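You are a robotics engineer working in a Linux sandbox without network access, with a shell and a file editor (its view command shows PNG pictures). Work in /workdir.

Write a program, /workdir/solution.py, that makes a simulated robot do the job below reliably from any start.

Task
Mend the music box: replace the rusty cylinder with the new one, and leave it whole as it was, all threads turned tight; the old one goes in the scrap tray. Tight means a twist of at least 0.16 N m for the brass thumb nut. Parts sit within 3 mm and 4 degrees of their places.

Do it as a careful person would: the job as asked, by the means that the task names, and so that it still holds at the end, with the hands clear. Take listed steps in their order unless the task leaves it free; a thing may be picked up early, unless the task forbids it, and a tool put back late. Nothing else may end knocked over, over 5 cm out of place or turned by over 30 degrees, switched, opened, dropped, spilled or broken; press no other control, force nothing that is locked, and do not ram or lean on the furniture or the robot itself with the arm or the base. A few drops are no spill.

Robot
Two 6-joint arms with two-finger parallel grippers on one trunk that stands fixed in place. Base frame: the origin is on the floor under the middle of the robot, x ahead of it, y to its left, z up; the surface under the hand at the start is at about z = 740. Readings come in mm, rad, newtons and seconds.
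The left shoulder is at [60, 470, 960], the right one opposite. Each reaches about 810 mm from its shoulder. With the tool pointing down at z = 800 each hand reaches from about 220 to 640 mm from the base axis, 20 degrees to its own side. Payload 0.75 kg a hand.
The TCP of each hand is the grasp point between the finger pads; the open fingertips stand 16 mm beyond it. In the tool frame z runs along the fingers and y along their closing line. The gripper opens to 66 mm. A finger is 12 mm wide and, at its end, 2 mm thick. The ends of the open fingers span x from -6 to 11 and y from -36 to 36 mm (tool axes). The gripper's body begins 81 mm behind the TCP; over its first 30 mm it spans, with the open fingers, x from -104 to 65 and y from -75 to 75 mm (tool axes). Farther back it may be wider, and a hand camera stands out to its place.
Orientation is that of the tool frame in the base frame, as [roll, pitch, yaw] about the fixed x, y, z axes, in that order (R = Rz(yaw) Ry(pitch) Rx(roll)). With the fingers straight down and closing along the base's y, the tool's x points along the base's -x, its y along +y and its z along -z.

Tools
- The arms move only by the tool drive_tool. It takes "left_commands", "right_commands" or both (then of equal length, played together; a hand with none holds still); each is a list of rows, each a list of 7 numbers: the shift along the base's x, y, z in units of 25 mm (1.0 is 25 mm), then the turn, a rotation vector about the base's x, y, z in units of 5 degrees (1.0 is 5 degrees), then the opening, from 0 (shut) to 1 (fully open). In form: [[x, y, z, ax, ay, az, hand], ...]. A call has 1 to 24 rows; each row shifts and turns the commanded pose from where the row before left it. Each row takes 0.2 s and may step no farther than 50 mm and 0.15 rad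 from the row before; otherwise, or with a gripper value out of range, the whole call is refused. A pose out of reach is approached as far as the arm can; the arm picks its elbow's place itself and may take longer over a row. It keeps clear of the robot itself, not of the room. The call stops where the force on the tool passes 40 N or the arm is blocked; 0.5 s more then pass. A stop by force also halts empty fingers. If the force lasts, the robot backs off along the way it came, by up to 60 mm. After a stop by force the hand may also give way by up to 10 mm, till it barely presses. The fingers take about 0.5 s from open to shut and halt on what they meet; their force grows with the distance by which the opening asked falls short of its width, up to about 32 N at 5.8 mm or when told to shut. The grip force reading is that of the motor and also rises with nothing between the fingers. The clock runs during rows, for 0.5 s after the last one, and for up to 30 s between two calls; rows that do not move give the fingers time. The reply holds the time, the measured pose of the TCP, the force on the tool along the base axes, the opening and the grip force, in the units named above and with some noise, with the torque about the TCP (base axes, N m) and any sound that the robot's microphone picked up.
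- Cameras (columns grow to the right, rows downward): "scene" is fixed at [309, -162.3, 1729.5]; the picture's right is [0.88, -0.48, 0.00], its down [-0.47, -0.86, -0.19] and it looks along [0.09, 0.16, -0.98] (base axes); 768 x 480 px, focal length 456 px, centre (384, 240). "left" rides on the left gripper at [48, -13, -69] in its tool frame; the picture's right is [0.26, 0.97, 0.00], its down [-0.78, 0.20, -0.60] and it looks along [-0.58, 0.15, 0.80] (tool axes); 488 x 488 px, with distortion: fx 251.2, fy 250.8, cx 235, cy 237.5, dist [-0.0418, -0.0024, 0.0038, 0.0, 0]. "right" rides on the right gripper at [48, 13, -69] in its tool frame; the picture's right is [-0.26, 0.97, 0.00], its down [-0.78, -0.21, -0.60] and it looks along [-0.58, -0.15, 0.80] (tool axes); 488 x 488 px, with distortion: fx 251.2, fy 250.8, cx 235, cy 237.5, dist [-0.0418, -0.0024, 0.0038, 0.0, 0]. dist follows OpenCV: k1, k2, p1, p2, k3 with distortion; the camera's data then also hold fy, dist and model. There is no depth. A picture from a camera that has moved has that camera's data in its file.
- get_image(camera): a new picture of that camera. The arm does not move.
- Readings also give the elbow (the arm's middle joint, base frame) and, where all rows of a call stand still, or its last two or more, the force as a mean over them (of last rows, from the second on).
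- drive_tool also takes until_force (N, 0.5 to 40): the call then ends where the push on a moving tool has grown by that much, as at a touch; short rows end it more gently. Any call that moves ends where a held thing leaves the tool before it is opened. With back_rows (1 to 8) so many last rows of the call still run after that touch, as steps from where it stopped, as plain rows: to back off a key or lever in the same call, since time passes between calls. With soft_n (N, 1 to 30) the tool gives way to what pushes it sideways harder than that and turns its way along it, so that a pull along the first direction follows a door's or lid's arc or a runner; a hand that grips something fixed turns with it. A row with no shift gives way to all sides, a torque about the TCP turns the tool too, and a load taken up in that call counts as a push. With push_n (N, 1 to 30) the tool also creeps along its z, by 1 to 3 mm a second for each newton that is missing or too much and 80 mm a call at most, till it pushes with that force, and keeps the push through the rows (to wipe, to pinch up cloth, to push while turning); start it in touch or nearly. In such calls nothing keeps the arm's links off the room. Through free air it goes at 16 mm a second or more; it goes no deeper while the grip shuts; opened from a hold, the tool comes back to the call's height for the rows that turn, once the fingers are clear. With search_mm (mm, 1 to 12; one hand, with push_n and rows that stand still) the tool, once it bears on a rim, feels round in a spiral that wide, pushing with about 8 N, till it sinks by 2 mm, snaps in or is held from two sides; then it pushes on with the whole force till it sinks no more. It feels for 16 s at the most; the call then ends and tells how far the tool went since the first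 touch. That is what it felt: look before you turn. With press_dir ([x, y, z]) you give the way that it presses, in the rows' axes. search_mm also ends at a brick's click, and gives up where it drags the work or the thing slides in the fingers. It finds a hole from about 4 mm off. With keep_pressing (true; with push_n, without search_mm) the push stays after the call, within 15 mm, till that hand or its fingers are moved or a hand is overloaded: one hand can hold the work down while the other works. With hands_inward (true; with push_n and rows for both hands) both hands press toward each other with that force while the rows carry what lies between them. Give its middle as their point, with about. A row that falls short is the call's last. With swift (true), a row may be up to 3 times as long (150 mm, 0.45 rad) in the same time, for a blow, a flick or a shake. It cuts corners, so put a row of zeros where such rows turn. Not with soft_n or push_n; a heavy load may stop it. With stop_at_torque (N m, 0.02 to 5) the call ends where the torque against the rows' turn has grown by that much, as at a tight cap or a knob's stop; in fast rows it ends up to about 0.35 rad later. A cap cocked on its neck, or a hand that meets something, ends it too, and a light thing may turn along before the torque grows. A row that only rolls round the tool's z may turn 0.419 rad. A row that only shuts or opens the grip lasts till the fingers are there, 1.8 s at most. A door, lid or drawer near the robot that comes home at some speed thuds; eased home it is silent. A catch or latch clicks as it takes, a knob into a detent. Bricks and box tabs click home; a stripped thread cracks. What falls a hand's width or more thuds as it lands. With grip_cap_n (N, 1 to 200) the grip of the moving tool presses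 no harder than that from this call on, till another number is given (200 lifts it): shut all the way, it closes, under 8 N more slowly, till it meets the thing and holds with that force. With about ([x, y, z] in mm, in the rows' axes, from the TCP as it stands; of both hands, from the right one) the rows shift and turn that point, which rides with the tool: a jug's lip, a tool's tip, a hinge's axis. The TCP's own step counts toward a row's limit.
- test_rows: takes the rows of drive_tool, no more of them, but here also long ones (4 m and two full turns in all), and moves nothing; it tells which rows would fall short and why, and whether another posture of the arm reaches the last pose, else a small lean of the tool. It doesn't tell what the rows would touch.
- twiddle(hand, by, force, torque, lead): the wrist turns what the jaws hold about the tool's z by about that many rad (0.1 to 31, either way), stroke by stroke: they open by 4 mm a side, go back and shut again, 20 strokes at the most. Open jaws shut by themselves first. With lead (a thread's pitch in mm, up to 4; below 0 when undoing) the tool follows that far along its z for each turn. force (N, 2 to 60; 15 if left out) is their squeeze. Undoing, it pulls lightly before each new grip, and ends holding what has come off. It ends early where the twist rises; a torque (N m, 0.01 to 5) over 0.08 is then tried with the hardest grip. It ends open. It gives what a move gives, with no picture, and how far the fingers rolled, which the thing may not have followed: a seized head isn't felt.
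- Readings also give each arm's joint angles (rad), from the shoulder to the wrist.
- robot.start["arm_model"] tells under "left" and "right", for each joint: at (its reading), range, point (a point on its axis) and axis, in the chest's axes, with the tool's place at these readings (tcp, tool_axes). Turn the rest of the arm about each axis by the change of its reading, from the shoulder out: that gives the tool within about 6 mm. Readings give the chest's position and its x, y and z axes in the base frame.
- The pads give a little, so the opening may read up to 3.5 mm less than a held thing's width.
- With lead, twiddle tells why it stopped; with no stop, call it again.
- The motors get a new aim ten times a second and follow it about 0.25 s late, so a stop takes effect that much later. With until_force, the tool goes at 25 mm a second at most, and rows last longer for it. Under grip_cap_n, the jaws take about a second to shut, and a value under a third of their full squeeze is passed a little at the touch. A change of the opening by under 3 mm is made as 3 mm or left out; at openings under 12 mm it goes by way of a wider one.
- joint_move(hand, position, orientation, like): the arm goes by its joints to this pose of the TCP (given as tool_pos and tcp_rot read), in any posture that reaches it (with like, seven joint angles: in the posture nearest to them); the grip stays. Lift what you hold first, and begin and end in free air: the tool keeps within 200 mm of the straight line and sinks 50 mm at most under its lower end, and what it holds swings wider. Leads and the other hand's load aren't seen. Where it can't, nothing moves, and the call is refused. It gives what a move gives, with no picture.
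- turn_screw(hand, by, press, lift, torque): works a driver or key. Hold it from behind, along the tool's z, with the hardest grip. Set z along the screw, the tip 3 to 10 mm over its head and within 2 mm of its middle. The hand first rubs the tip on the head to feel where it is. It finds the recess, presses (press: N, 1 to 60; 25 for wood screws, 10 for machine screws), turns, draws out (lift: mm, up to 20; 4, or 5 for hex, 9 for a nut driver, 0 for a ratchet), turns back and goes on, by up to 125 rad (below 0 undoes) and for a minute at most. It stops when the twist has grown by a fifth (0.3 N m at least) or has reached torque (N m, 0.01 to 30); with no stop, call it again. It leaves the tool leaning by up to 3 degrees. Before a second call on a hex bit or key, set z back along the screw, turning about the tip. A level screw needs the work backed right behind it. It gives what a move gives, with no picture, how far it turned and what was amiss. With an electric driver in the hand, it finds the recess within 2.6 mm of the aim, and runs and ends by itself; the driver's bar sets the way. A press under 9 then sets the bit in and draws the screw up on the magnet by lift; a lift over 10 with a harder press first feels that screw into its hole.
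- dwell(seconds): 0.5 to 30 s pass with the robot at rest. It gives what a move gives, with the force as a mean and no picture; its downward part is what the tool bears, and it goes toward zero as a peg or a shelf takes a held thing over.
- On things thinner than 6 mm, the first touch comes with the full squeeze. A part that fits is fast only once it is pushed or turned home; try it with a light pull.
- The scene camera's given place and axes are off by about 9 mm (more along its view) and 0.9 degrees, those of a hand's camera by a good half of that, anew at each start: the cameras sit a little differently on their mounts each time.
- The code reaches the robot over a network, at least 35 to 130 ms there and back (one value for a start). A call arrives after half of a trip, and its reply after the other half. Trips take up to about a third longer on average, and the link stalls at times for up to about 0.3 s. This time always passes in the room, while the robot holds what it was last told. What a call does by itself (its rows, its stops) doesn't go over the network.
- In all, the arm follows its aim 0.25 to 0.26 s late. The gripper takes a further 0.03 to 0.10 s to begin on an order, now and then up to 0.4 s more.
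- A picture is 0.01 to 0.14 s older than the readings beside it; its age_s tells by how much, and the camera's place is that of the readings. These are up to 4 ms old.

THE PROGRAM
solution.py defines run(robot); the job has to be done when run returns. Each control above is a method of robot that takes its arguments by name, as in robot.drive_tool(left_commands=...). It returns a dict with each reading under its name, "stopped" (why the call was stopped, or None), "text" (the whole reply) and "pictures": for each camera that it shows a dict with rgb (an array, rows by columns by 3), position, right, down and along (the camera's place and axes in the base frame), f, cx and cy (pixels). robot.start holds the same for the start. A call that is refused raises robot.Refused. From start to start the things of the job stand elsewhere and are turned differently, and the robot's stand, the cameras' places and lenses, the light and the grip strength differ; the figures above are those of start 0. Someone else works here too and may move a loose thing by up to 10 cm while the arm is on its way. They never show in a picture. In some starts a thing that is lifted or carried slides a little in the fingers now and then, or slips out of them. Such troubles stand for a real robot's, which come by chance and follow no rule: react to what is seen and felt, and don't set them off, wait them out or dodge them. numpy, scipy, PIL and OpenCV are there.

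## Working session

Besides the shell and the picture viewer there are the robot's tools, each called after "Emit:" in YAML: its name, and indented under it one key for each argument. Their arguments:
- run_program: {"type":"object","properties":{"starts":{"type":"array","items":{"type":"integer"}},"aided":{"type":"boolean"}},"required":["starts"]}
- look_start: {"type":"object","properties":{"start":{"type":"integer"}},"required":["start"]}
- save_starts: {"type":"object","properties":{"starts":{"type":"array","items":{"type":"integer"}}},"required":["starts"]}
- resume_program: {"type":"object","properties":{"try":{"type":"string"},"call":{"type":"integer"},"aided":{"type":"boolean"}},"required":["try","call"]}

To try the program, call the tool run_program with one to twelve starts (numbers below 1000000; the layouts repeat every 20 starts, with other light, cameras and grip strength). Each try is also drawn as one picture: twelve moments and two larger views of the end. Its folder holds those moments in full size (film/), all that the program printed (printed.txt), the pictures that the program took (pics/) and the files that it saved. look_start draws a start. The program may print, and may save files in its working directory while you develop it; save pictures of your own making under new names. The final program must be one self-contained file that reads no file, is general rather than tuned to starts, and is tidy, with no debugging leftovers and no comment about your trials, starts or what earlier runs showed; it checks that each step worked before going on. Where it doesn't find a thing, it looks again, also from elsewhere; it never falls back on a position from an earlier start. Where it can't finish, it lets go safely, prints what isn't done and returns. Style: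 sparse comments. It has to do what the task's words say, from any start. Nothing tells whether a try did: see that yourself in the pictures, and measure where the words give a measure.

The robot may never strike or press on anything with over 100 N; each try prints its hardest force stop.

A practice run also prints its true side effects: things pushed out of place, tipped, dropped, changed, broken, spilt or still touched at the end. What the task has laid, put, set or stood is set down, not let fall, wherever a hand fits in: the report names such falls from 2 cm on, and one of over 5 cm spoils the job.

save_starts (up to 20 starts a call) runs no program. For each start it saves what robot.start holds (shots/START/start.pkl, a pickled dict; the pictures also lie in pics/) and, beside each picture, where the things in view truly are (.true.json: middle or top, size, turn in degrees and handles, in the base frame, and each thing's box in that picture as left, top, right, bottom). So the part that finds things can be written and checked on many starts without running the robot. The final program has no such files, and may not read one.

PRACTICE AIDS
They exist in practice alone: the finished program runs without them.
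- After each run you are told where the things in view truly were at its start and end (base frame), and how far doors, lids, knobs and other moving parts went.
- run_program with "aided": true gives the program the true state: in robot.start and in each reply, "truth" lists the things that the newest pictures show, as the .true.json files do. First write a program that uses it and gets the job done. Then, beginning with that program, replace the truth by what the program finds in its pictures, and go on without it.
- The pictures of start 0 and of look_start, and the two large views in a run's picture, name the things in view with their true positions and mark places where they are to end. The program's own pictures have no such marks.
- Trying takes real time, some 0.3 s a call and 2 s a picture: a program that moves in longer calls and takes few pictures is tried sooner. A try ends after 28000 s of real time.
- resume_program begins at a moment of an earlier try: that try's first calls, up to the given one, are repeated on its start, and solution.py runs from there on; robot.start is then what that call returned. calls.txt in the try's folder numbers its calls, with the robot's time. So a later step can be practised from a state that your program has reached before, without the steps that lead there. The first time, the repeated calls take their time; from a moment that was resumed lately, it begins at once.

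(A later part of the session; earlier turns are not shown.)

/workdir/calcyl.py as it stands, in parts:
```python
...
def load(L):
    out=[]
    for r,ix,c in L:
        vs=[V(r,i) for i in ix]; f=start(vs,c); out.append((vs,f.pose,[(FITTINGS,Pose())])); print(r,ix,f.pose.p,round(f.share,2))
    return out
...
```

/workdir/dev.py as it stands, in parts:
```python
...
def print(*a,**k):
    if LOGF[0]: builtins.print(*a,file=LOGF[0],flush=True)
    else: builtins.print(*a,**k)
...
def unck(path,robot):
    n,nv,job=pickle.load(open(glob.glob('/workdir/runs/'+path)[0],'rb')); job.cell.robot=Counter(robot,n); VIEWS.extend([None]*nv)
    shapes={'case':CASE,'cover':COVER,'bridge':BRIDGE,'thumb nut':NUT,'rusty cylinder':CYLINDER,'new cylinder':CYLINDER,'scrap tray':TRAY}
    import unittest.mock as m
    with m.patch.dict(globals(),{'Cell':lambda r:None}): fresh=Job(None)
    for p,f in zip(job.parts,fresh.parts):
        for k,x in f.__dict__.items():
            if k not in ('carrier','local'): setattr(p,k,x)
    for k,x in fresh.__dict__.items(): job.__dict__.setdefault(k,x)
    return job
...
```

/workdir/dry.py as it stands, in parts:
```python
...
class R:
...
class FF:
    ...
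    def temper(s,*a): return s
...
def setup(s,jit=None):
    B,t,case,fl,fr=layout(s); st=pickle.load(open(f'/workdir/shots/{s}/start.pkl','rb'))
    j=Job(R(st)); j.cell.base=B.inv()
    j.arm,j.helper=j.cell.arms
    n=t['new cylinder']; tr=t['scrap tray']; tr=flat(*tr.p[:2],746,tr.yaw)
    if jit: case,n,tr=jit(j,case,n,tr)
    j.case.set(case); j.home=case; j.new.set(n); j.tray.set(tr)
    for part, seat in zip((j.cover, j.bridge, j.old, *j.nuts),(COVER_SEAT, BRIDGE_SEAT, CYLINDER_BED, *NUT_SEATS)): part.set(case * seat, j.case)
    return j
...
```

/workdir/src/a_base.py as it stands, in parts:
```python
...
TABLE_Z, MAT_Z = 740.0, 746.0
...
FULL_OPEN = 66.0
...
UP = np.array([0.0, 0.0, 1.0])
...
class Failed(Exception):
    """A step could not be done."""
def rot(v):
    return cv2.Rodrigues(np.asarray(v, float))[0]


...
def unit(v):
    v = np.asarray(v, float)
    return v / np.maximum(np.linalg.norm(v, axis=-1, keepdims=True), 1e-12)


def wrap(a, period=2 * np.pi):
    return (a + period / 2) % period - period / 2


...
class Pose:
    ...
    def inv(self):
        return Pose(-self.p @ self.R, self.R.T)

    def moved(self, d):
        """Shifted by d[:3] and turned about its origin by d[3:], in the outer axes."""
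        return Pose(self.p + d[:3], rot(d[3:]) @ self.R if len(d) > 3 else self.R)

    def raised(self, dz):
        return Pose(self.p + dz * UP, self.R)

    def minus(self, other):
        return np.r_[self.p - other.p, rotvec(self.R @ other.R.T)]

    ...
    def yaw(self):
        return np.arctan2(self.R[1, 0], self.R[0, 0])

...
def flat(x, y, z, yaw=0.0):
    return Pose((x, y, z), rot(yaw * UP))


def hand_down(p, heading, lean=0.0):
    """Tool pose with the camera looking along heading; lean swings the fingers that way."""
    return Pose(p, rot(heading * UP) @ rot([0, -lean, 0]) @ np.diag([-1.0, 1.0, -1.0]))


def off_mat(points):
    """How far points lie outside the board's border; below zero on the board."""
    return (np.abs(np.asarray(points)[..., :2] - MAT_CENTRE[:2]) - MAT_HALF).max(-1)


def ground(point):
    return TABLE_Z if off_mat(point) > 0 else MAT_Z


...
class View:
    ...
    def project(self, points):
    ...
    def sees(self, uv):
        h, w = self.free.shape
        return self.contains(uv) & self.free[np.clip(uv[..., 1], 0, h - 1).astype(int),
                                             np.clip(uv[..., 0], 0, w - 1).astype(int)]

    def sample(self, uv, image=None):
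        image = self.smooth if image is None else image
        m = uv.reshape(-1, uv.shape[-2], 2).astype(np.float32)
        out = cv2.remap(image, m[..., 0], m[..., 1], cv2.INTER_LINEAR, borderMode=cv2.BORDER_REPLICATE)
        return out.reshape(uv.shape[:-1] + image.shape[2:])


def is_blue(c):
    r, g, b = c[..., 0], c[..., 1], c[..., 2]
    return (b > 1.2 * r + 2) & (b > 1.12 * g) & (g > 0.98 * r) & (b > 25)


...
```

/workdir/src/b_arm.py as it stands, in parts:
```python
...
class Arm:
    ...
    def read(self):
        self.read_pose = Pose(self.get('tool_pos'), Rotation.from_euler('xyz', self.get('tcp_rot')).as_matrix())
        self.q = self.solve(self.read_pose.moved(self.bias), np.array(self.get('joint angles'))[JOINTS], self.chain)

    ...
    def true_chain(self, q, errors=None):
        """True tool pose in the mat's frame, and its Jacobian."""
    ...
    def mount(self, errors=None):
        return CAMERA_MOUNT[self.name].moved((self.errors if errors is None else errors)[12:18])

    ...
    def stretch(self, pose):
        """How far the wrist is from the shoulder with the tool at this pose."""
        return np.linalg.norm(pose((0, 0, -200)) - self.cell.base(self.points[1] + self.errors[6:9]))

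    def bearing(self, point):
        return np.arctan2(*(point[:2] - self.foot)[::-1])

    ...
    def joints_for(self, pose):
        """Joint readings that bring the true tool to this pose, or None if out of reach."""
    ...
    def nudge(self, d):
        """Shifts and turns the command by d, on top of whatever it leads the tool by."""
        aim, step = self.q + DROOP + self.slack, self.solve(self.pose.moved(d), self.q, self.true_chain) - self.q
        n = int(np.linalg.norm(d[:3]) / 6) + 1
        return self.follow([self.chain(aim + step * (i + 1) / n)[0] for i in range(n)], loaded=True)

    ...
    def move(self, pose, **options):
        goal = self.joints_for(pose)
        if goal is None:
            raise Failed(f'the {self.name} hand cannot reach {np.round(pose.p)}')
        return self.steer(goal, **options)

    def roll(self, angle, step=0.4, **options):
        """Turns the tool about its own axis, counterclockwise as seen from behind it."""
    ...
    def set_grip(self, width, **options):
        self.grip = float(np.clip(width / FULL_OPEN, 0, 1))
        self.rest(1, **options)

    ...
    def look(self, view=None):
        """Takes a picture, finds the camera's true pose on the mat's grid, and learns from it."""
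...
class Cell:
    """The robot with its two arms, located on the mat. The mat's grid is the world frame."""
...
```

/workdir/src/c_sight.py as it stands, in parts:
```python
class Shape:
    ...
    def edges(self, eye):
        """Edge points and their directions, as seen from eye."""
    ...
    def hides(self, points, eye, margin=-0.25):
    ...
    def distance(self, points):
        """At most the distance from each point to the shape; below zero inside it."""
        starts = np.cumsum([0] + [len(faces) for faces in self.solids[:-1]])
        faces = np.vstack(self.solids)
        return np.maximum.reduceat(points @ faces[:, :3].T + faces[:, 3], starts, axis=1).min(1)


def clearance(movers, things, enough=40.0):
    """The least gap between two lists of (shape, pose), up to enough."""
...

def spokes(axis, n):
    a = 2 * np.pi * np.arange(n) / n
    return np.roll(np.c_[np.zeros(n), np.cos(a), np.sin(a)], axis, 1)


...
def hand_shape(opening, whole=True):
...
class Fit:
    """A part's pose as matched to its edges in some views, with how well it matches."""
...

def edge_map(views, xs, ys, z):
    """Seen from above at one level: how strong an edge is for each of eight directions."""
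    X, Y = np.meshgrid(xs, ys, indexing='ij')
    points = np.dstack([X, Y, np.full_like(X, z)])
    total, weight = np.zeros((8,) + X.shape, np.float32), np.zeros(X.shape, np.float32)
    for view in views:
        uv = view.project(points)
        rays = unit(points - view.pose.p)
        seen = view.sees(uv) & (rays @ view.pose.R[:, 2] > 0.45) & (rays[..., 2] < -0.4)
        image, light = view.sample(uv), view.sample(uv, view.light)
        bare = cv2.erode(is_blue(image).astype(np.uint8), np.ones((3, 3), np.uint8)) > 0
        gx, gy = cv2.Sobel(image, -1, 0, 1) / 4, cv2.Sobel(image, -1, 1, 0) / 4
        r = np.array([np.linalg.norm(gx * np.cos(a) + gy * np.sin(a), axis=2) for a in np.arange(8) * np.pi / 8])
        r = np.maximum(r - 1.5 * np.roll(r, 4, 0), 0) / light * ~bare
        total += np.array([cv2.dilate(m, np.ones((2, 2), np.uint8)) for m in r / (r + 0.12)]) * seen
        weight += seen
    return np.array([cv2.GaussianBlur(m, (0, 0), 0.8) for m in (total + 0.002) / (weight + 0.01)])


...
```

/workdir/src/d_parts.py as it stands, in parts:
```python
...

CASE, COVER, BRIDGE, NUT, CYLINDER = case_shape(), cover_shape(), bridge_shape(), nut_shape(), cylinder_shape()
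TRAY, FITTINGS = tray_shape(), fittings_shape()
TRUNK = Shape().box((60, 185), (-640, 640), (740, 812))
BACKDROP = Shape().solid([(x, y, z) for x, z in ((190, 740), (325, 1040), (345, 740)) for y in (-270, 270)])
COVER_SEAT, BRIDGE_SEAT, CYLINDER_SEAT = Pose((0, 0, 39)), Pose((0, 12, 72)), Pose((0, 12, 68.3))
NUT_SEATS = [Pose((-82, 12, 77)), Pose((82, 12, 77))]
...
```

```bash
cd /workdir && cp -r src src_bak031 && python3 - <<'E'
import re
def sub(path,a,b,n=1):
    s=open(path).read(); assert s.count(a)>=1,(path,a); open(path,'w').write(s.replace(a,b) if n==0 else s.replace(a,b,n))
sub('src/a_base.py',"return np.arctan2(self.R[1, 0], self.R[0, 0])","return np.arctan2(-self.R[0, 1], self.R[1, 1])")
s=open('src/c_sight.py').read()
s=s[:s.index('def edge_map')]+'''def edge_map(views, xs, ys, z, others):
    """Seen from above at one level: how strong an edge is for each of eight directions."""
    X, Y = np.meshgrid(xs, ys, indexing='ij')
    points = np.dstack([X, Y, np.full_like(X, z)])
    total, weight = np.zeros((8,) + X.shape, np.float32), np.zeros(X.shape, np.float32)
    for view in views:
        uv = view.project(points)
        rays = unit(points - view.pose.p)
        seen = view.sees(uv) & (rays @ view.pose.R[:, 2] > 0.45) & (rays[..., 2] < -0.4)
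        for other, where in others:
            if where(other.skin)[:, 2].max() > z:
                seen[seen] = ~other.hides(where.inv()(points[seen]), where.inv()(view.pose.p), 1.0)
        image, light = view.sample(uv), view.sample(uv, view.light)
        bare = cv2.erode(is_blue(image).astype(np.uint8), np.ones((3, 3), np.uint8)) > 0
        gx, gy = cv2.Sobel(image, -1, 0, 1) / 4, cv2.Sobel(image, -1, 1, 0) / 4
        r = np.array([np.linalg.norm(gx * np.cos(a) + gy * np.sin(a), axis=2) for a in np.arange(8) * np.pi / 8])
        r = np.maximum(r - 1.5 * np.roll(r, 4, 0), 0) / light * ~bare
        total += np.array([cv2.dilate(m, np.ones((2, 2), np.uint8)) for m in r / (r + 0.12)]) * seen
        weight += seen
    return np.array([cv2.GaussianBlur(m, (0, 0), 0.8) for m in (total + 0.001) / (weight + 0.01)])


def scan(views, shape, rest, low, high, period, others, count):
    """Likely poses, between two corners on the mat, of a part that lies like rest but for its place and yaw."""
    cell = 2.0
    eye = rest.inv()(rest.p + 1e4 * UP)
    points, tangents = shape.edges(eye)
    up = rest.R.T @ UP
    keep = (np.abs(tangents @ up) < 0.5) & ~shape.hides(points, eye) & (shape.distance(points + 3 * up) > 0.3)
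    every = max(keep.sum() // 90, 1)
    points, tangents = rest(points[keep][::every]), tangents[keep][::every] @ rest.R.T
    pad = int(np.linalg.norm(points[:, :2], axis=1).max() / cell) + 2
    xs, ys = [np.arange(a - pad * cell, b + pad * cell, cell) for a, b in zip(low, high)]
    levels = np.round((points[:, 2] - rest.p[2]) / 4)
    maps = {k: edge_map(views, xs, ys, points[levels == k, 2].mean(), others) for k in set(levels)}
    nx, ny = len(xs) - 2 * pad, len(ys) - 2 * pad
    yaws = np.linspace(0, period, max(int(period * pad / 2.5), 1), endpoint=False)
    scores = np.zeros((len(yaws), nx, ny), np.float32)
    for score, yaw in zip(scores, yaws):
        index = pad + np.round(points @ rot(yaw * UP).T / cell).astype(int)
        bins = np.round((np.arctan2(tangents[:, 1], tangents[:, 0]) + yaw) * 8 / np.pi + 4).astype(int) % 8
        for (i, j, _), k, direction in zip(index, levels, bins):
            score += maps[k][direction, i:i + nx, j:j + ny]
    poses = []
    for _ in range(count):
        k, i, j = np.unravel_index(scores.argmax(), scores.shape)
        poses.append(flat(xs[i + pad], ys[j + pad], 0, yaws[k]) * rest)
        near = np.abs(wrap(yaws - yaws[k], period)) < max(0.3, 8 / pad)
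        scores[near, max(i - 5, 0):i + 6, max(j - 5, 0):j + 6] = 0
    return poses
'''
open('src/c_sight.py','w').write(s)
s=open('src/d_parts.py').read()
s=s[:s.index('COVER_SEAT,')]+'''COVER_SEAT, BRIDGE_SEAT = Pose((0, 0, 39)), Pose((0, 12, 72))
CYLINDER_SEAT = Pose((0, 12, 68.3), rot([-0.56, 0, 0]))
NUT_SEATS = [Pose((-82, 12, 77)), Pose((82, 12, 77))]
CASE_LEVELS = (45.2, 71.0)
LYING = Pose((0, 0, 14.0), rot([0, 0.023, 0]))
NUT_RESTS = [tipped(NUT, (0, angle, 0)) for angle in (0, 1.231, np.pi / 2, np.pi)]
'''
s=s.replace('''CASE, COVER, BRIDGE, NUT, CYLINDER =''','''def tipped(shape, turn):
    """The pose in which a shape, turned like this, touches level ground about the origin."""
    skin = shape.skin @ rot(turn).T
    return Pose((*-(skin.min(0) + skin.max(0))[:2] / 2, -skin[:, 2].min()), rot(turn))


CASE, COVER, BRIDGE, NUT, CYLINDER =''')
open('src/d_parts.py','w').write(s)
E
cat > src/e_bench.py <<'E'
class Part:
    """A loose thing. It lies by itself or rides with a carrier: a hand or another part."""

    def __init__(self, name, shape, period, seat=None, width=0.0, opening=0.0, rests=(Pose(),), loose=(0, 1, 0)):
        """period: the yaw after which it looks the same; loose: how it can turn between the pads."""
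        self.name, self.shape, self.period, self.seat, self.rests = name, shape, period, seat, rests
        self.width, self.opening, self.loose = width, opening, np.r_[1, 0, 1, loose]
        self.lever = np.abs(shape.skin[:, 0]).max()
        self.middle = (shape.skin[:, 2].min() + shape.skin[:, 2].max()) / 2 * UP
        self.carrier = self.local = None
        self.lost, self.least_share = False, 0.33

    @property
    def pose(self):
        return self.carrier.pose * self.local if self.carrier else self.local

    def set(self, pose, carrier=None):
        self.carrier, self.local = carrier, carrier.pose.inv() * pose if carrier else pose

    def spread(self, size, play=0.0):
        """Freedom to shift by size on its support, and by play off it."""
        turns = np.array([play * (self.shape is not CYLINDER), play, size]) / max(self.lever, 25)
        return np.r_[size, size, play, turns]

    def apart(self, a, b):
        if not self.period:
            return np.linalg.norm(a([0 * UP, 2 * self.middle]) - b([0 * UP, 2 * self.middle]), axis=1).max()
        return np.linalg.norm(a(self.shape.skin) - b(self.shape.skin), axis=1).max()


def backed(pose, distance):
    return pose * Pose((0, 0, -distance))


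class Bench:
    """What is known of the things on the board, and how the hands get about among them."""

    def __init__(self, robot):
        self.cell = Cell(robot)
        self.case = Part('case', CASE, 2 * np.pi)
        self.cover = Part('cover', COVER, np.pi, COVER_SEAT, 20.0, 46, loose=(1, 1, 1))
        self.bridge = Part('bridge', BRIDGE, np.pi, BRIDGE_SEAT, 11.4, 30)
        self.nuts = [Part('thumb nut', NUT, 0, seat, 24.8, 36, NUT_RESTS, (0, 0, 0)) for seat in NUT_SEATS]
        self.old, self.new = [Part(f'{age} cylinder', CYLINDER, 2 * np.pi, CYLINDER_SEAT, 25.4, 38, [LYING])
                              for age in ('rusty', 'new')]
        self.tray = Part('scrap tray', TRAY, np.pi)
        self.parts = [self.case, self.cover, self.bridge, *self.nuts, self.old, self.new, self.tray]
        self.overviews, self.bad_spots, self.busy = [], [], None

    def others(self, *without):
        return [(p.shape, p.pose) for p in self.parts if p.local and not p.lost and p not in without]

    def things(self, *without):
        return [(FITTINGS, Pose()), (BACKDROP, Pose()), (TRUNK, self.cell.base)] + self.others(*without)

    def group(self, part):
        """The part with all that moves along with it."""
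        root = self.case if part.carrier is self.case else part
        return [p for p in self.parts if root in (p, p.carrier)]

    def held(self, arm):
        return next((p for p in self.parts if p.carrier is arm), None)

    def nearest_arm(self, point):
        return min(self.cell.arms, key=lambda arm: np.linalg.norm(arm.foot - point[:2]))

    def fit(self, part, views, guess, spread, frame=None):
        along = [p for p in self.group(part) if p is not part and part in (self.case, self.cover)]
        things = [(p.shape, guess * part.pose.inv() * p.pose) for p in along] + self.others(part, *along)
        frame = frame or flat(*guess(part.middle), guess.yaw)
        return Fit(views, part.shape, guess, spread, things + [(FITTINGS, Pose())], frame)

    def guesses(self, part, views, centre, radius):
        """Poses in which a part might lie near centre: on the board, on the case or in its seat."""
        others, box = self.others(*self.group(part)), (centre[:2] - radius, centre[:2] + radius)
        levels = [] if part is self.cover and not self.case.local else [0]
        guesses = []
        if part is self.cover:
            levels.append(COVER_SEAT.p[2])
        elif part.seat and self.case.local and CASE.distance(self.case.pose.inv()([centre]))[0] < radius + 30:
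            levels += CASE_LEVELS
        for rest, level in itertools.product(part.rests, levels):
            period = part.period or (2 * np.pi if np.sin(rest.tilt) > 0.1 else 0.1)
            found = scan(views, part.shape, rest.raised(ground(centre) + level), *box, period, others,
                         6 if part.period else 3)
            found += [guess * flat(0, 0, 0, np.pi) for guess in found[:2] if part.period > np.pi]
            guesses += [guess.raised(ground(guess.p) - ground(centre)) for guess in found
                        if not level or not self.case.local or clearance([(part.shape, guess)], others) < 4]
        if part is self.new:
            guesses += [flat(x, -230, MAT_Z + 21, yaw) for x in (-80, -20) for yaw in (-np.pi / 2, np.pi / 2)]
        if part.seat and self.case.local:
            guesses.append(self.case.pose * part.seat.raised(6.5 * (part in self.nuts)))
        return [guess for guess in guesses if clearance([(part.shape, guess)], others) > -7]

    def search(self, part, views, centre, radius):
        """Matches for a part near centre, the best first."""
        fits = [self.fit(part, views, guess, part.spread(5)) for guess in self.guesses(part, views, centre, radius)]
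        return sorted(fits, key=lambda f: -f.share * min(f.count / 100, 1))

    def accept(self, part, fit, least):
        if fit.share < least or fit.count < 40:
            return False
        pose = fit.pose
        if part.local and part.period == np.pi and abs(wrap(pose.yaw - part.pose.yaw)) > np.pi / 2:
            pose = pose * flat(0, 0, 0, np.pi)
        if part.carrier is self.case:
            under = pose * part.local.inv()
            self.case.set(flat(*under.p[:2], self.case.pose.p[2], under.yaw))
        part.set(pose, part.carrier)
        part.lost = False
        return True

    def look_at(self, arm, point, distance, turn=0.0):
        """Takes a picture in which the point lies clear of the fingers."""
        held = self.held(arm)
        movers = [(hand_shape(round(FULL_OPEN)), Pose())] + ([(held.shape, held.local)] if held else [])
        for more, lean in itertools.product((0, 40, 80), (-0.1, 0.1, 0.3, 0.5, 0.7)):
            tool = hand_down((0, 0, 0), arm.bearing(point) + turn, lean)
            tool.p = point - (distance + more) * unit(tool.R @ (-0.33, 0, 1)) - tool(arm.mount().p)
            tool.p[2] = max(tool.p[2], 815 if self.case.local and not (held or self.cover.lost) else 905)
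            if arm.stretch(tool) < 570 and arm.joints_for(tool) is not None and clearance(
                    [(shape, tool * at) for shape, at in movers], self.things(held)) > 18:
                arm.grip = 0.0 if held else 1.0
                self.travel(arm, tool)
                return [arm.look()]
        return []

    def confirm(self, arm, part, point):
        """Looks at a place from close by, from two sides. Gives the pictures if the part lies there, even askew."""
        views = [view for turn in (0.45, -0.45) for view in self.look_at(arm, point, 125 + 0.6 * part.lever, turn)]
        fits = self.search(part, views, point, 26) if views else []
        if not fits:
            return []
        askew = self.fit(part, views, fits[0].pose, part.spread(6, 10))
        askew = self.fit(part, views, askew.pose, part.spread(3, 4))
        return views if self.accept(part, askew if askew.share > fits[0].share + 0.07 else fits[0], 0.38) else []

    def find(self, arm, part, centre, radius, views=()):
        """Searches for a part from one place after another. Gives close pictures of it."""
        views, tried = list(views), []
        places = [(0, 0, 0), (30, -70, 0.4), (30, 70, -0.4), (-80, 0, 0), (0, -170, 0), (0, 170, 0), (0, 0, 0.8)]
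        for place in [None] * bool(views) + places:
            if place:
                views = views[-1:] + self.look_at(arm, centre + (*place[:2], 0), 215 + 0.6 * part.lever, place[2])
            fits = self.search(part, views, centre, radius + np.hypot(*(place or (0, 0))[:2])) if views else []
            for fit in fits[:3]:
                point = fit.pose(part.middle)
                if fit.share > 0.28 and sum(np.linalg.norm((point - p)[:2]) < 20 for p in tried[-6:]) < 1 + (fit is fits[0]):
                    tried.append(point)
                    close = self.confirm(arm if self.held(arm) else self.handiest(point), part, point)
                    if close:
                        return close
        raise Failed(f'the {part.name} is not to be found')

    def handiest(self, point):
        """The hand at work, unless the point lies too far from it."""
        if self.busy and np.linalg.norm(self.busy.foot - point[:2]) < 600:
            return self.busy
        return self.nearest_arm(point)

    def track(self, arm, part, size=4.0, view=None):
        """Looks at a resting part, or at the case it sits in. Tells how far it is from where it was thought to be."""
        part = part if part is self.cover else part.carrier or part
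        view, before = view or arm.look(), part.pose
        fit = self.fit(part, [view], before, part.spread(size)).temper(part.spread(0.4))
        if fit.share < 0.4:
            wide = self.fit(part, [view], before, part.spread(14))
            fit = wide if wide.share > fit.share + 0.06 else fit
        if self.accept(part, fit, part.least_share - 0.07 * (self.held(arm) is self.cover)):
            return part.apart(part.pose, before)
        self.find(arm, part, before(part.middle) * (1, 1, 0) + MAT_Z * UP, 120, [view])
        if part.apart(part.pose, fit.pose) < 2:
            part.least_share = max(fit.share - 0.05, 0.15)
        return np.inf

    def feel(self, arm):
        part = self.held(arm)
        if part and arm.opening < part.width - 5:
            part.set(part.pose)
            part.lost = True
            raise Failed(f'the {part.name} has slipped from the fingers')

    def inspect(self, arm, view):
        """Finds how the held part sits in the fingers."""
        self.feel(arm)
        part = self.held(arm)
        fit = self.fit(part, [view], part.pose, part.loose * (2, 0, 3, 0.02, 0.05, 0.05), view.tool)
        fit.temper((0.6, 0, 0.6, 0.005, 0.008, 0.008))
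        if fit.share < 0.45:
            wide = self.fit(part, [view], part.pose, part.loose * (8, 0, 8, 0.05, 0.3, 0.15), view.tool)
            fit = wide if wide.share > fit.share + 0.05 else fit
        if fit.share > 0.25:
            part.set(fit.pose, arm)

    def route(self, arm, stops, q, movers):
        """The least gap on straight ways from joints q through these poses."""
        things, least = self.things(self.held(arm)), 40.0
        for stop in stops:
            a, goal = arm.true_chain(q)[0], arm.joints_for(stop)
            n = int(max(np.linalg.norm(stop.p - a.p) / 15, np.abs(goal - q).max() / 0.12)) + 2
            for t in np.linspace(0, 1, n):
                tool = Pose(a.p + t * (stop.p - a.p), arm.true_chain(q + t * (goal - q))[0].R)
                placed = [(shape, tool * at) for shape, at in movers]
                least = min(least, clearance(placed, things, 20), headroom(placed))
            q = goal
        return least

    def travel(self, arm, goal):
        """Goes to a pose by the lowest way that keeps the hand and its load clear of everything."""
        if arm.joints_for(goal) is None:
            raise Failed(f'the {arm.name} hand cannot reach its work')
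        if self.busy not in (None, arm):
            self.retire(self.busy)
        part, start, self.busy = self.held(arm), arm.pose, arm
        movers = [(hand_shape(round(max(arm.opening, arm.grip * FULL_OPEN))), Pose())]
        movers += [(part.shape, part.local)] if part else []
        stops = [goal]
        if self.route(arm, stops, arm.q, movers) < 12:
            for level in np.arange(max(start.p[2], goal.p[2]), 1050, 12):
                stops = [self.above(arm, start, level), self.above(arm, goal, level), goal]
                if self.route(arm, stops[1:2], arm.joints_for(stops[0]), movers) > 14:
                    break
        for stop in stops:
            if np.abs(stop.minus(arm.pose) / [3, 3, 3, 0.02, 0.02, 0.02]).max() > 1:
                stopped = arm.move(stop, step=20.0 if part else 30.0)
                self.feel(arm)
                if stopped:
                    raise Failed(f'the {arm.name} hand was stopped on its way')

    def above(self, arm, pose, level):
        """The pose lifted to a level, and drawn in as far as the arm's reach asks."""
        pose = pose.raised(level - pose.p[2])
        for _ in range(40):
            if arm.stretch(pose) < 594 and arm.joints_for(pose) is not None:
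                return pose
            pose = pose.moved(np.r_[unit(arm.foot - pose.p[:2]) * (4 if arm.stretch(pose) > 400 else -4), 0])
        raise Failed(f'the {arm.name} hand finds no way')

    def retire(self, arm):
        arm.grip = 1.0
        self.travel(arm, self.cell.base * hand_down((300, 330 if arm is self.cell.left else -330, 1000), 0))

    def effort(self, arm, part, tool, opening, rise=50):
        """What speaks against a hand pose at a part: a stretched arm, or other things close to the hand."""
        q, hand = arm.joints_for(tool), [(hand_shape(round(opening)), tool)]
        if q is None or arm.stretch(tool.raised(rise)) > 597 or headroom(hand) < 0.5:
            return np.inf
        gap = min(clearance(hand, self.things(part)), headroom(hand))
        cramp = np.maximum(0.25 - np.minimum(q - arm.limits[:, 0], arm.limits[:, 1] - q), 0).sum()
        return (max(arm.stretch(tool) - 540, 0) / 25) ** 2 + max(6 - gap, 0) ** 2 / 6 + 10 * cramp

    def choose(self, arm, part, grips, then=()):
        """The best of the grips (cost, tool pose in the part's axes), here and at the poses to come."""
        costs = [cost + sum(self.effort(arm, part, pose * grip, part.opening) for pose in (part.pose, *then))
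                 for cost, grip in grips]
        if min(costs) > 100:
            raise Failed(f'the {arm.name} hand cannot get at the {part.name}')
        return grips[int(np.argmin(costs))][1]

    def reach_for(self, arm, part, grips, then=()):
        """Puts the open fingers round a part, looking again on the way."""
        for _ in range(6):
            grip, tilt = self.choose(arm, part, grips, then), part.pose.tilt
            arm.grip = 1.0
            self.travel(arm, self.within_reach(arm, part.pose * grip, 60))
            if self.track(arm, part) < 10:
                arm.grip = part.opening / FULL_OPEN
                arm.move(backed(part.pose * grip, 26), step=12.0)
                if self.track(arm, part, 2.0) < 5:
                    if self.approach(arm, part.pose * grip, 13.0):
                        return grip
                    arm.move(backed(part.pose * grip, 30))
            if abs(part.pose.tilt - tilt) > 0.25:
                raise Failed(f'the {part.name} lies otherwise than it did')
        raise Failed(f'the {arm.name} hand does not get round the {part.name}')

    def within_reach(self, arm, tool, distance):
        return self.above(arm, backed(tool, distance), backed(tool, distance).p[2])

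    def close(self, arm, part):
        arm.set_grip(0)
        if abs(arm.opening - part.width) > 3:
            arm.rest()
        return abs(arm.opening - part.width) < 3

    def back_off(self, arm, opening):
        arm.set_grip(opening)
        arm.move(self.within_reach(arm, arm.pose, 35), step=12.0)
        arm.grip = 1.0
        arm.move(self.within_reach(arm, arm.pose, 25))

    def let_go(self, arm, part, pose=None, carrier=None):
        part.set(pose or part.pose, carrier)
        self.back_off(arm, part.opening)

    def pick(self, arm, part, grips, then=(), rise=25):
        for _ in range(4):
            grip = self.reach_for(arm, part, grips, then)
            if self.close(arm, part):
                off = (arm.pose.inv() * part.pose * grip).minus(Pose())
                part.set(arm.pose * Pose().moved(off * part.loose) * grip.inv(), arm)
                self.inspect(arm, arm.look())
                return self.lift(arm, rise)
            self.back_off(arm, max(part.opening, arm.opening + 8))
        raise Failed(f'the fingers do not close on the {part.name}')

    def lift(self, arm, rise):
        start, part = arm.pose, self.held(arm)
        for height, step in ((min(rise, 16), 3.0), (rise, 12.0)):
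            if start.p[2] + height > arm.pose.p[2] + 4:
                stopped = arm.move(self.above(arm, start, start.p[2] + height), step=step)
                self.feel(arm)
                if stopped:
                    arm.move(start, step=3.0)
                    self.let_go(arm, part)
                    raise Failed(f'the {part.name} does not come free')

    def creep(self, arm, goal, way=-UP, push=3.5, steered=1.0, beyond=4.0):
        """Goes on to a pose in short steps, till something holds the hand back by push. Tells how far is left."""
        friction, force, left = [0.0], 0.0, (goal.p - arm.pose.p) @ way
        for _ in range(60):
            if force > push or left < -beyond:
                break
            e = goal.minus(arm.pose) - np.r_[left * way, 0, 0, 0]
            step = 0.6 * e * (np.abs(e) > [0.3, 0.3, 0.3, 0.009, 0.009, 0.003]) * (left > steered and force < 2.5)
            stopped = arm.nudge(step + np.r_[np.clip(left / 3, 1.2, 2.5) * way, 0, 0, 0])
            self.feel(arm)
            left, before = (goal.p - arm.pose.p) @ way, left
            if stopped:
                return left
            force = -arm.force @ way - max(np.median(friction[-5:]), 0)
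            if before - left > 0.8 and force < push + 3:
                friction.append(-arm.force @ way)
                force = 0.0
        if force > 2:
            arm.nudge(np.r_[(1 - force) / 2.2 * way, 0, 0, 0])
        return left

    def approach(self, arm, goal, distance=9.0):
        """Brings the open fingers the last way to a pose; tells whether nothing was in their way."""
        return (arm.move(backed(goal, distance), step=4.0) is None
                and self.creep(arm, goal, goal.R[:, 2], 6.0, 0.0, -0.9) < 1.5)

    def bare(self, points):
        """Whether the first pictures show plain table at these points."""
        seen = plain = 0
        for view in self.overviews:
            uv = view.project(points)
            colour, shown = view.sample(uv), view.sees(uv)
            seen += shown.sum()
            plain += (shown & (colour[:, 0] > 1.15 * colour[:, 2]) & (colour[:, 1] > colour[:, 2])).sum()
        return seen > len(points) / 2 and plain > 0.93 * seen

    def free_spot(self, part, near, turns, holds, keep_free=(), rest=None):
        """A roomy place near a point where the part can lie, and where each (arm, grips) can get at it."""
        things, skin = self.things(part) + self.bad_spots + list(keep_free), part.shape.skin
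        rest = rest or part.rests[0]
        taken = np.vstack([pose(shape.skin) for shape, pose in things])
        taken = cKDTree(taken[taken[:, 2] < MAT_Z + rest(skin)[:, 2].max() + 12, :2])
        outline = skin[::len(skin) // 40]
        ranked = []
        for x, y, turn in itertools.product(range(-170, 171, 12), range(-400, 600, 12), turns):
            if all(230 < np.hypot(*(arm.foot - (x, y))) < 570 for arm, _ in holds):
                spot = flat(x, y, ground((x, y)), part.pose.yaw + turn) * rest
                out = off_mat(spot(outline))
                if out.max() < -10 or (part is self.cover and out.min() > 12):
                    room = min(taken.query(spot(outline)[:, :2], distance_upper_bound=40)[0].min(),
                               np.abs(out).min() + 18)
                    cost = np.hypot(*(near[:2] - (x, y))) + 30 * abs(turn) + 0.3 * max(40 - room, 0) ** 2
                    ranked += [(cost, spot)] if room > 8 else []
        best = (np.inf, None)
        for cost, spot in sorted(ranked, key=lambda item: item[0]):
            if cost < best[0] and clearance([(part.shape, spot)], things) > 6 and (
                    off_mat(spot.p) < 0 or self.bare(spot(outline * (1.1, 1.1, 0)))):
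                for arm, grips in holds:
                    cost += 40 * min(self.effort(arm, part, spot * grip, part.opening + 14) for grip in grips)
                best = min(best, (cost, spot), key=lambda item: item[0])
        if best[1] is None:
            raise Failed(f'there is no room to put the {part.name} down')
        return best[1]

    def put(self, arm, part, spot):
        """Sets the held part down, lets go and looks where it has come to rest."""
        self.travel(arm, spot.raised(25) * part.local.inv())
        self.inspect(arm, arm.look())
        arm.move(spot.raised(9) * part.local.inv(), step=4.0)
        if self.creep(arm, spot * part.local.inv()) > 6:
            self.bad_spots.append((part.shape, spot))
            self.lift(arm, 25)
            raise Failed(f'something is in the way of the {part.name}')
        self.let_go(arm, part, spot.moved(part.pose.minus(spot) * (1, 1, 0, 0, 0, 1)))
        if spot.tilt < 0.05:
            self.track(arm, part)
        else:
            self.find(arm, part, spot.p, 60, [arm.look()])

    def seat(self, arm, part, entry, clear, rest=0.0, yaw=0.0):
        """Lowers the held part onto its seat in the case. It enters at height entry and comes to rest at rest."""
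        def goal(height, trial=(0, 0, 0)):
            seat = flat(*trial[:2], height) * part.seat * flat(0, 0, 0, yaw + trial[2] / part.lever)
            return self.case.pose * seat * part.local.inv()

        def check(size):
            view = arm.look()
            self.inspect(arm, view)
            return self.track(arm, self.case, size, view) < 6

        for trial in 1.1 * np.vstack([np.zeros((2, 3)), np.kron(np.eye(3)[[1, 0, 2]], [[1], [-1]])]):
            if np.linalg.norm((goal(0).p - arm.pose.p)[:2]) > 8:
                self.travel(arm, goal(clear))
                if not check(4.0):
                    continue
            arm.move(goal(entry + 13, trial), step=5.0)
            if check(2.0):
                left = self.creep(arm, goal(rest, trial), push=7.0, steered=entry - rest + 0.6)
                if left < 0.75 + (entry - rest) / 6:
                    return
                self.lift(arm, entry + 22 - rest - left)
        raise Failed(f'the {part.name} does not go into its place')

    def install(self, arm, part, entry, clear):
        """Seats the held part, lets go and looks whether it lies in its place."""
        self.seat(arm, part, entry, clear)
        self.let_go(arm, part, self.case.pose * part.seat, self.case)
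        views, case = [arm.look()], self.case
        self.accept(case, self.fit(case, views, case.pose, case.spread(2)).temper(case.spread(0.4)), 0.36)
        fit = self.fit(part, views, part.pose, part.spread(3, 4)).temper(part.spread(0.5, 0.3))
        print('! installed', part.name, 'off %.1f share %.2f chi %.0f' % (part.apart(fit.pose, part.pose), fit.share, fit.chi))
        if fit.share < 0.3 or part.apart(fit.pose, part.pose) > 3.0:
            part.set(fit.pose)
            self.find(arm, part, part.pose.p, 40, views)
            if part.apart(part.pose, case.pose * part.seat) > 2.5:
                raise Failed(f'the {part.name} does not lie in its place')
            part.set(case.pose * part.seat, case)
E
python3 - <<'E'
s=open('/workdir/src/c_sight.py').read()
s=s.replace('''def spokes(axis, n):''','''def headroom(movers):
    """How far the lowest point of a list of (shape, pose) is above what lies under it, board or table."""
    points = np.vstack([pose(shape.skin) for shape, pose in movers])
    return (points[:, 2] - np.where(off_mat(points) > 5, TABLE_Z, MAT_Z)).min()


def spokes(axis, n):''')
open('/workdir/src/c_sight.py','w').write(s)
E
python3 -c "
import pickle,numpy as np
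st=pickle.load(open('/workdir/shots/0/start.pkl','rb')); print(np.round(st['arm_model']['left']['range'],2))"; sed -n 60,100p dry.py
```

```text
[[-3.05  3.05]
 [-1.82  1.22]
 [ 0.    0.  ]
 [ 0.03  3.11]
 [-3.05  3.05]
 [-1.83  2.2 ]
 [-3.05  3.05]]
    try:
        with contextlib.redirect_stdout(io.StringIO()):
            j.retire(j.helper)
            j.take_cover_off(); snap((255,120,0),j.cover)
            j.slide_case(j.stand); snap((255,255,255),j.case)
            for nut,seat in zip(j.nuts,NUT_SEATS): j.unscrew(nut,seat); snap((255,255,0),nut)
            j.take_bridge_off(); snap((0,255,255),j.bridge)
            j.scrap_old(); snap((255,0,0),j.old)
            j.fit_new(); j.fit_bridge()
            if hasattr(j,'screw_on'):
                Job.run_down=lambda s,nut,seat:s.let_go(s.arm,nut,s.case.pose*seat,s.case)
                for nut,seat in zip(j.nuts,NUT_SEATS): j.screw_on(nut,seat)
                j.slide_case(j.home); j.fit_cover(); j.retire(j.arm)
    except Failed as e: msg=str(e)
    cv2.putText(im,f'{s} {msg}',(2,10),0,.35,(255,255,0))
    print(s,msg,'shift',getattr(j,'stand',j.home).p[:2]-j.home.p[:2],'%.0fs'%(time.time()-t0),flush=True)
    return im
if __name__=='__main__':
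    S=[int(a) for a in sys.argv[1:]] or range(20)
    sheet([one(s) for s in S],4)
```

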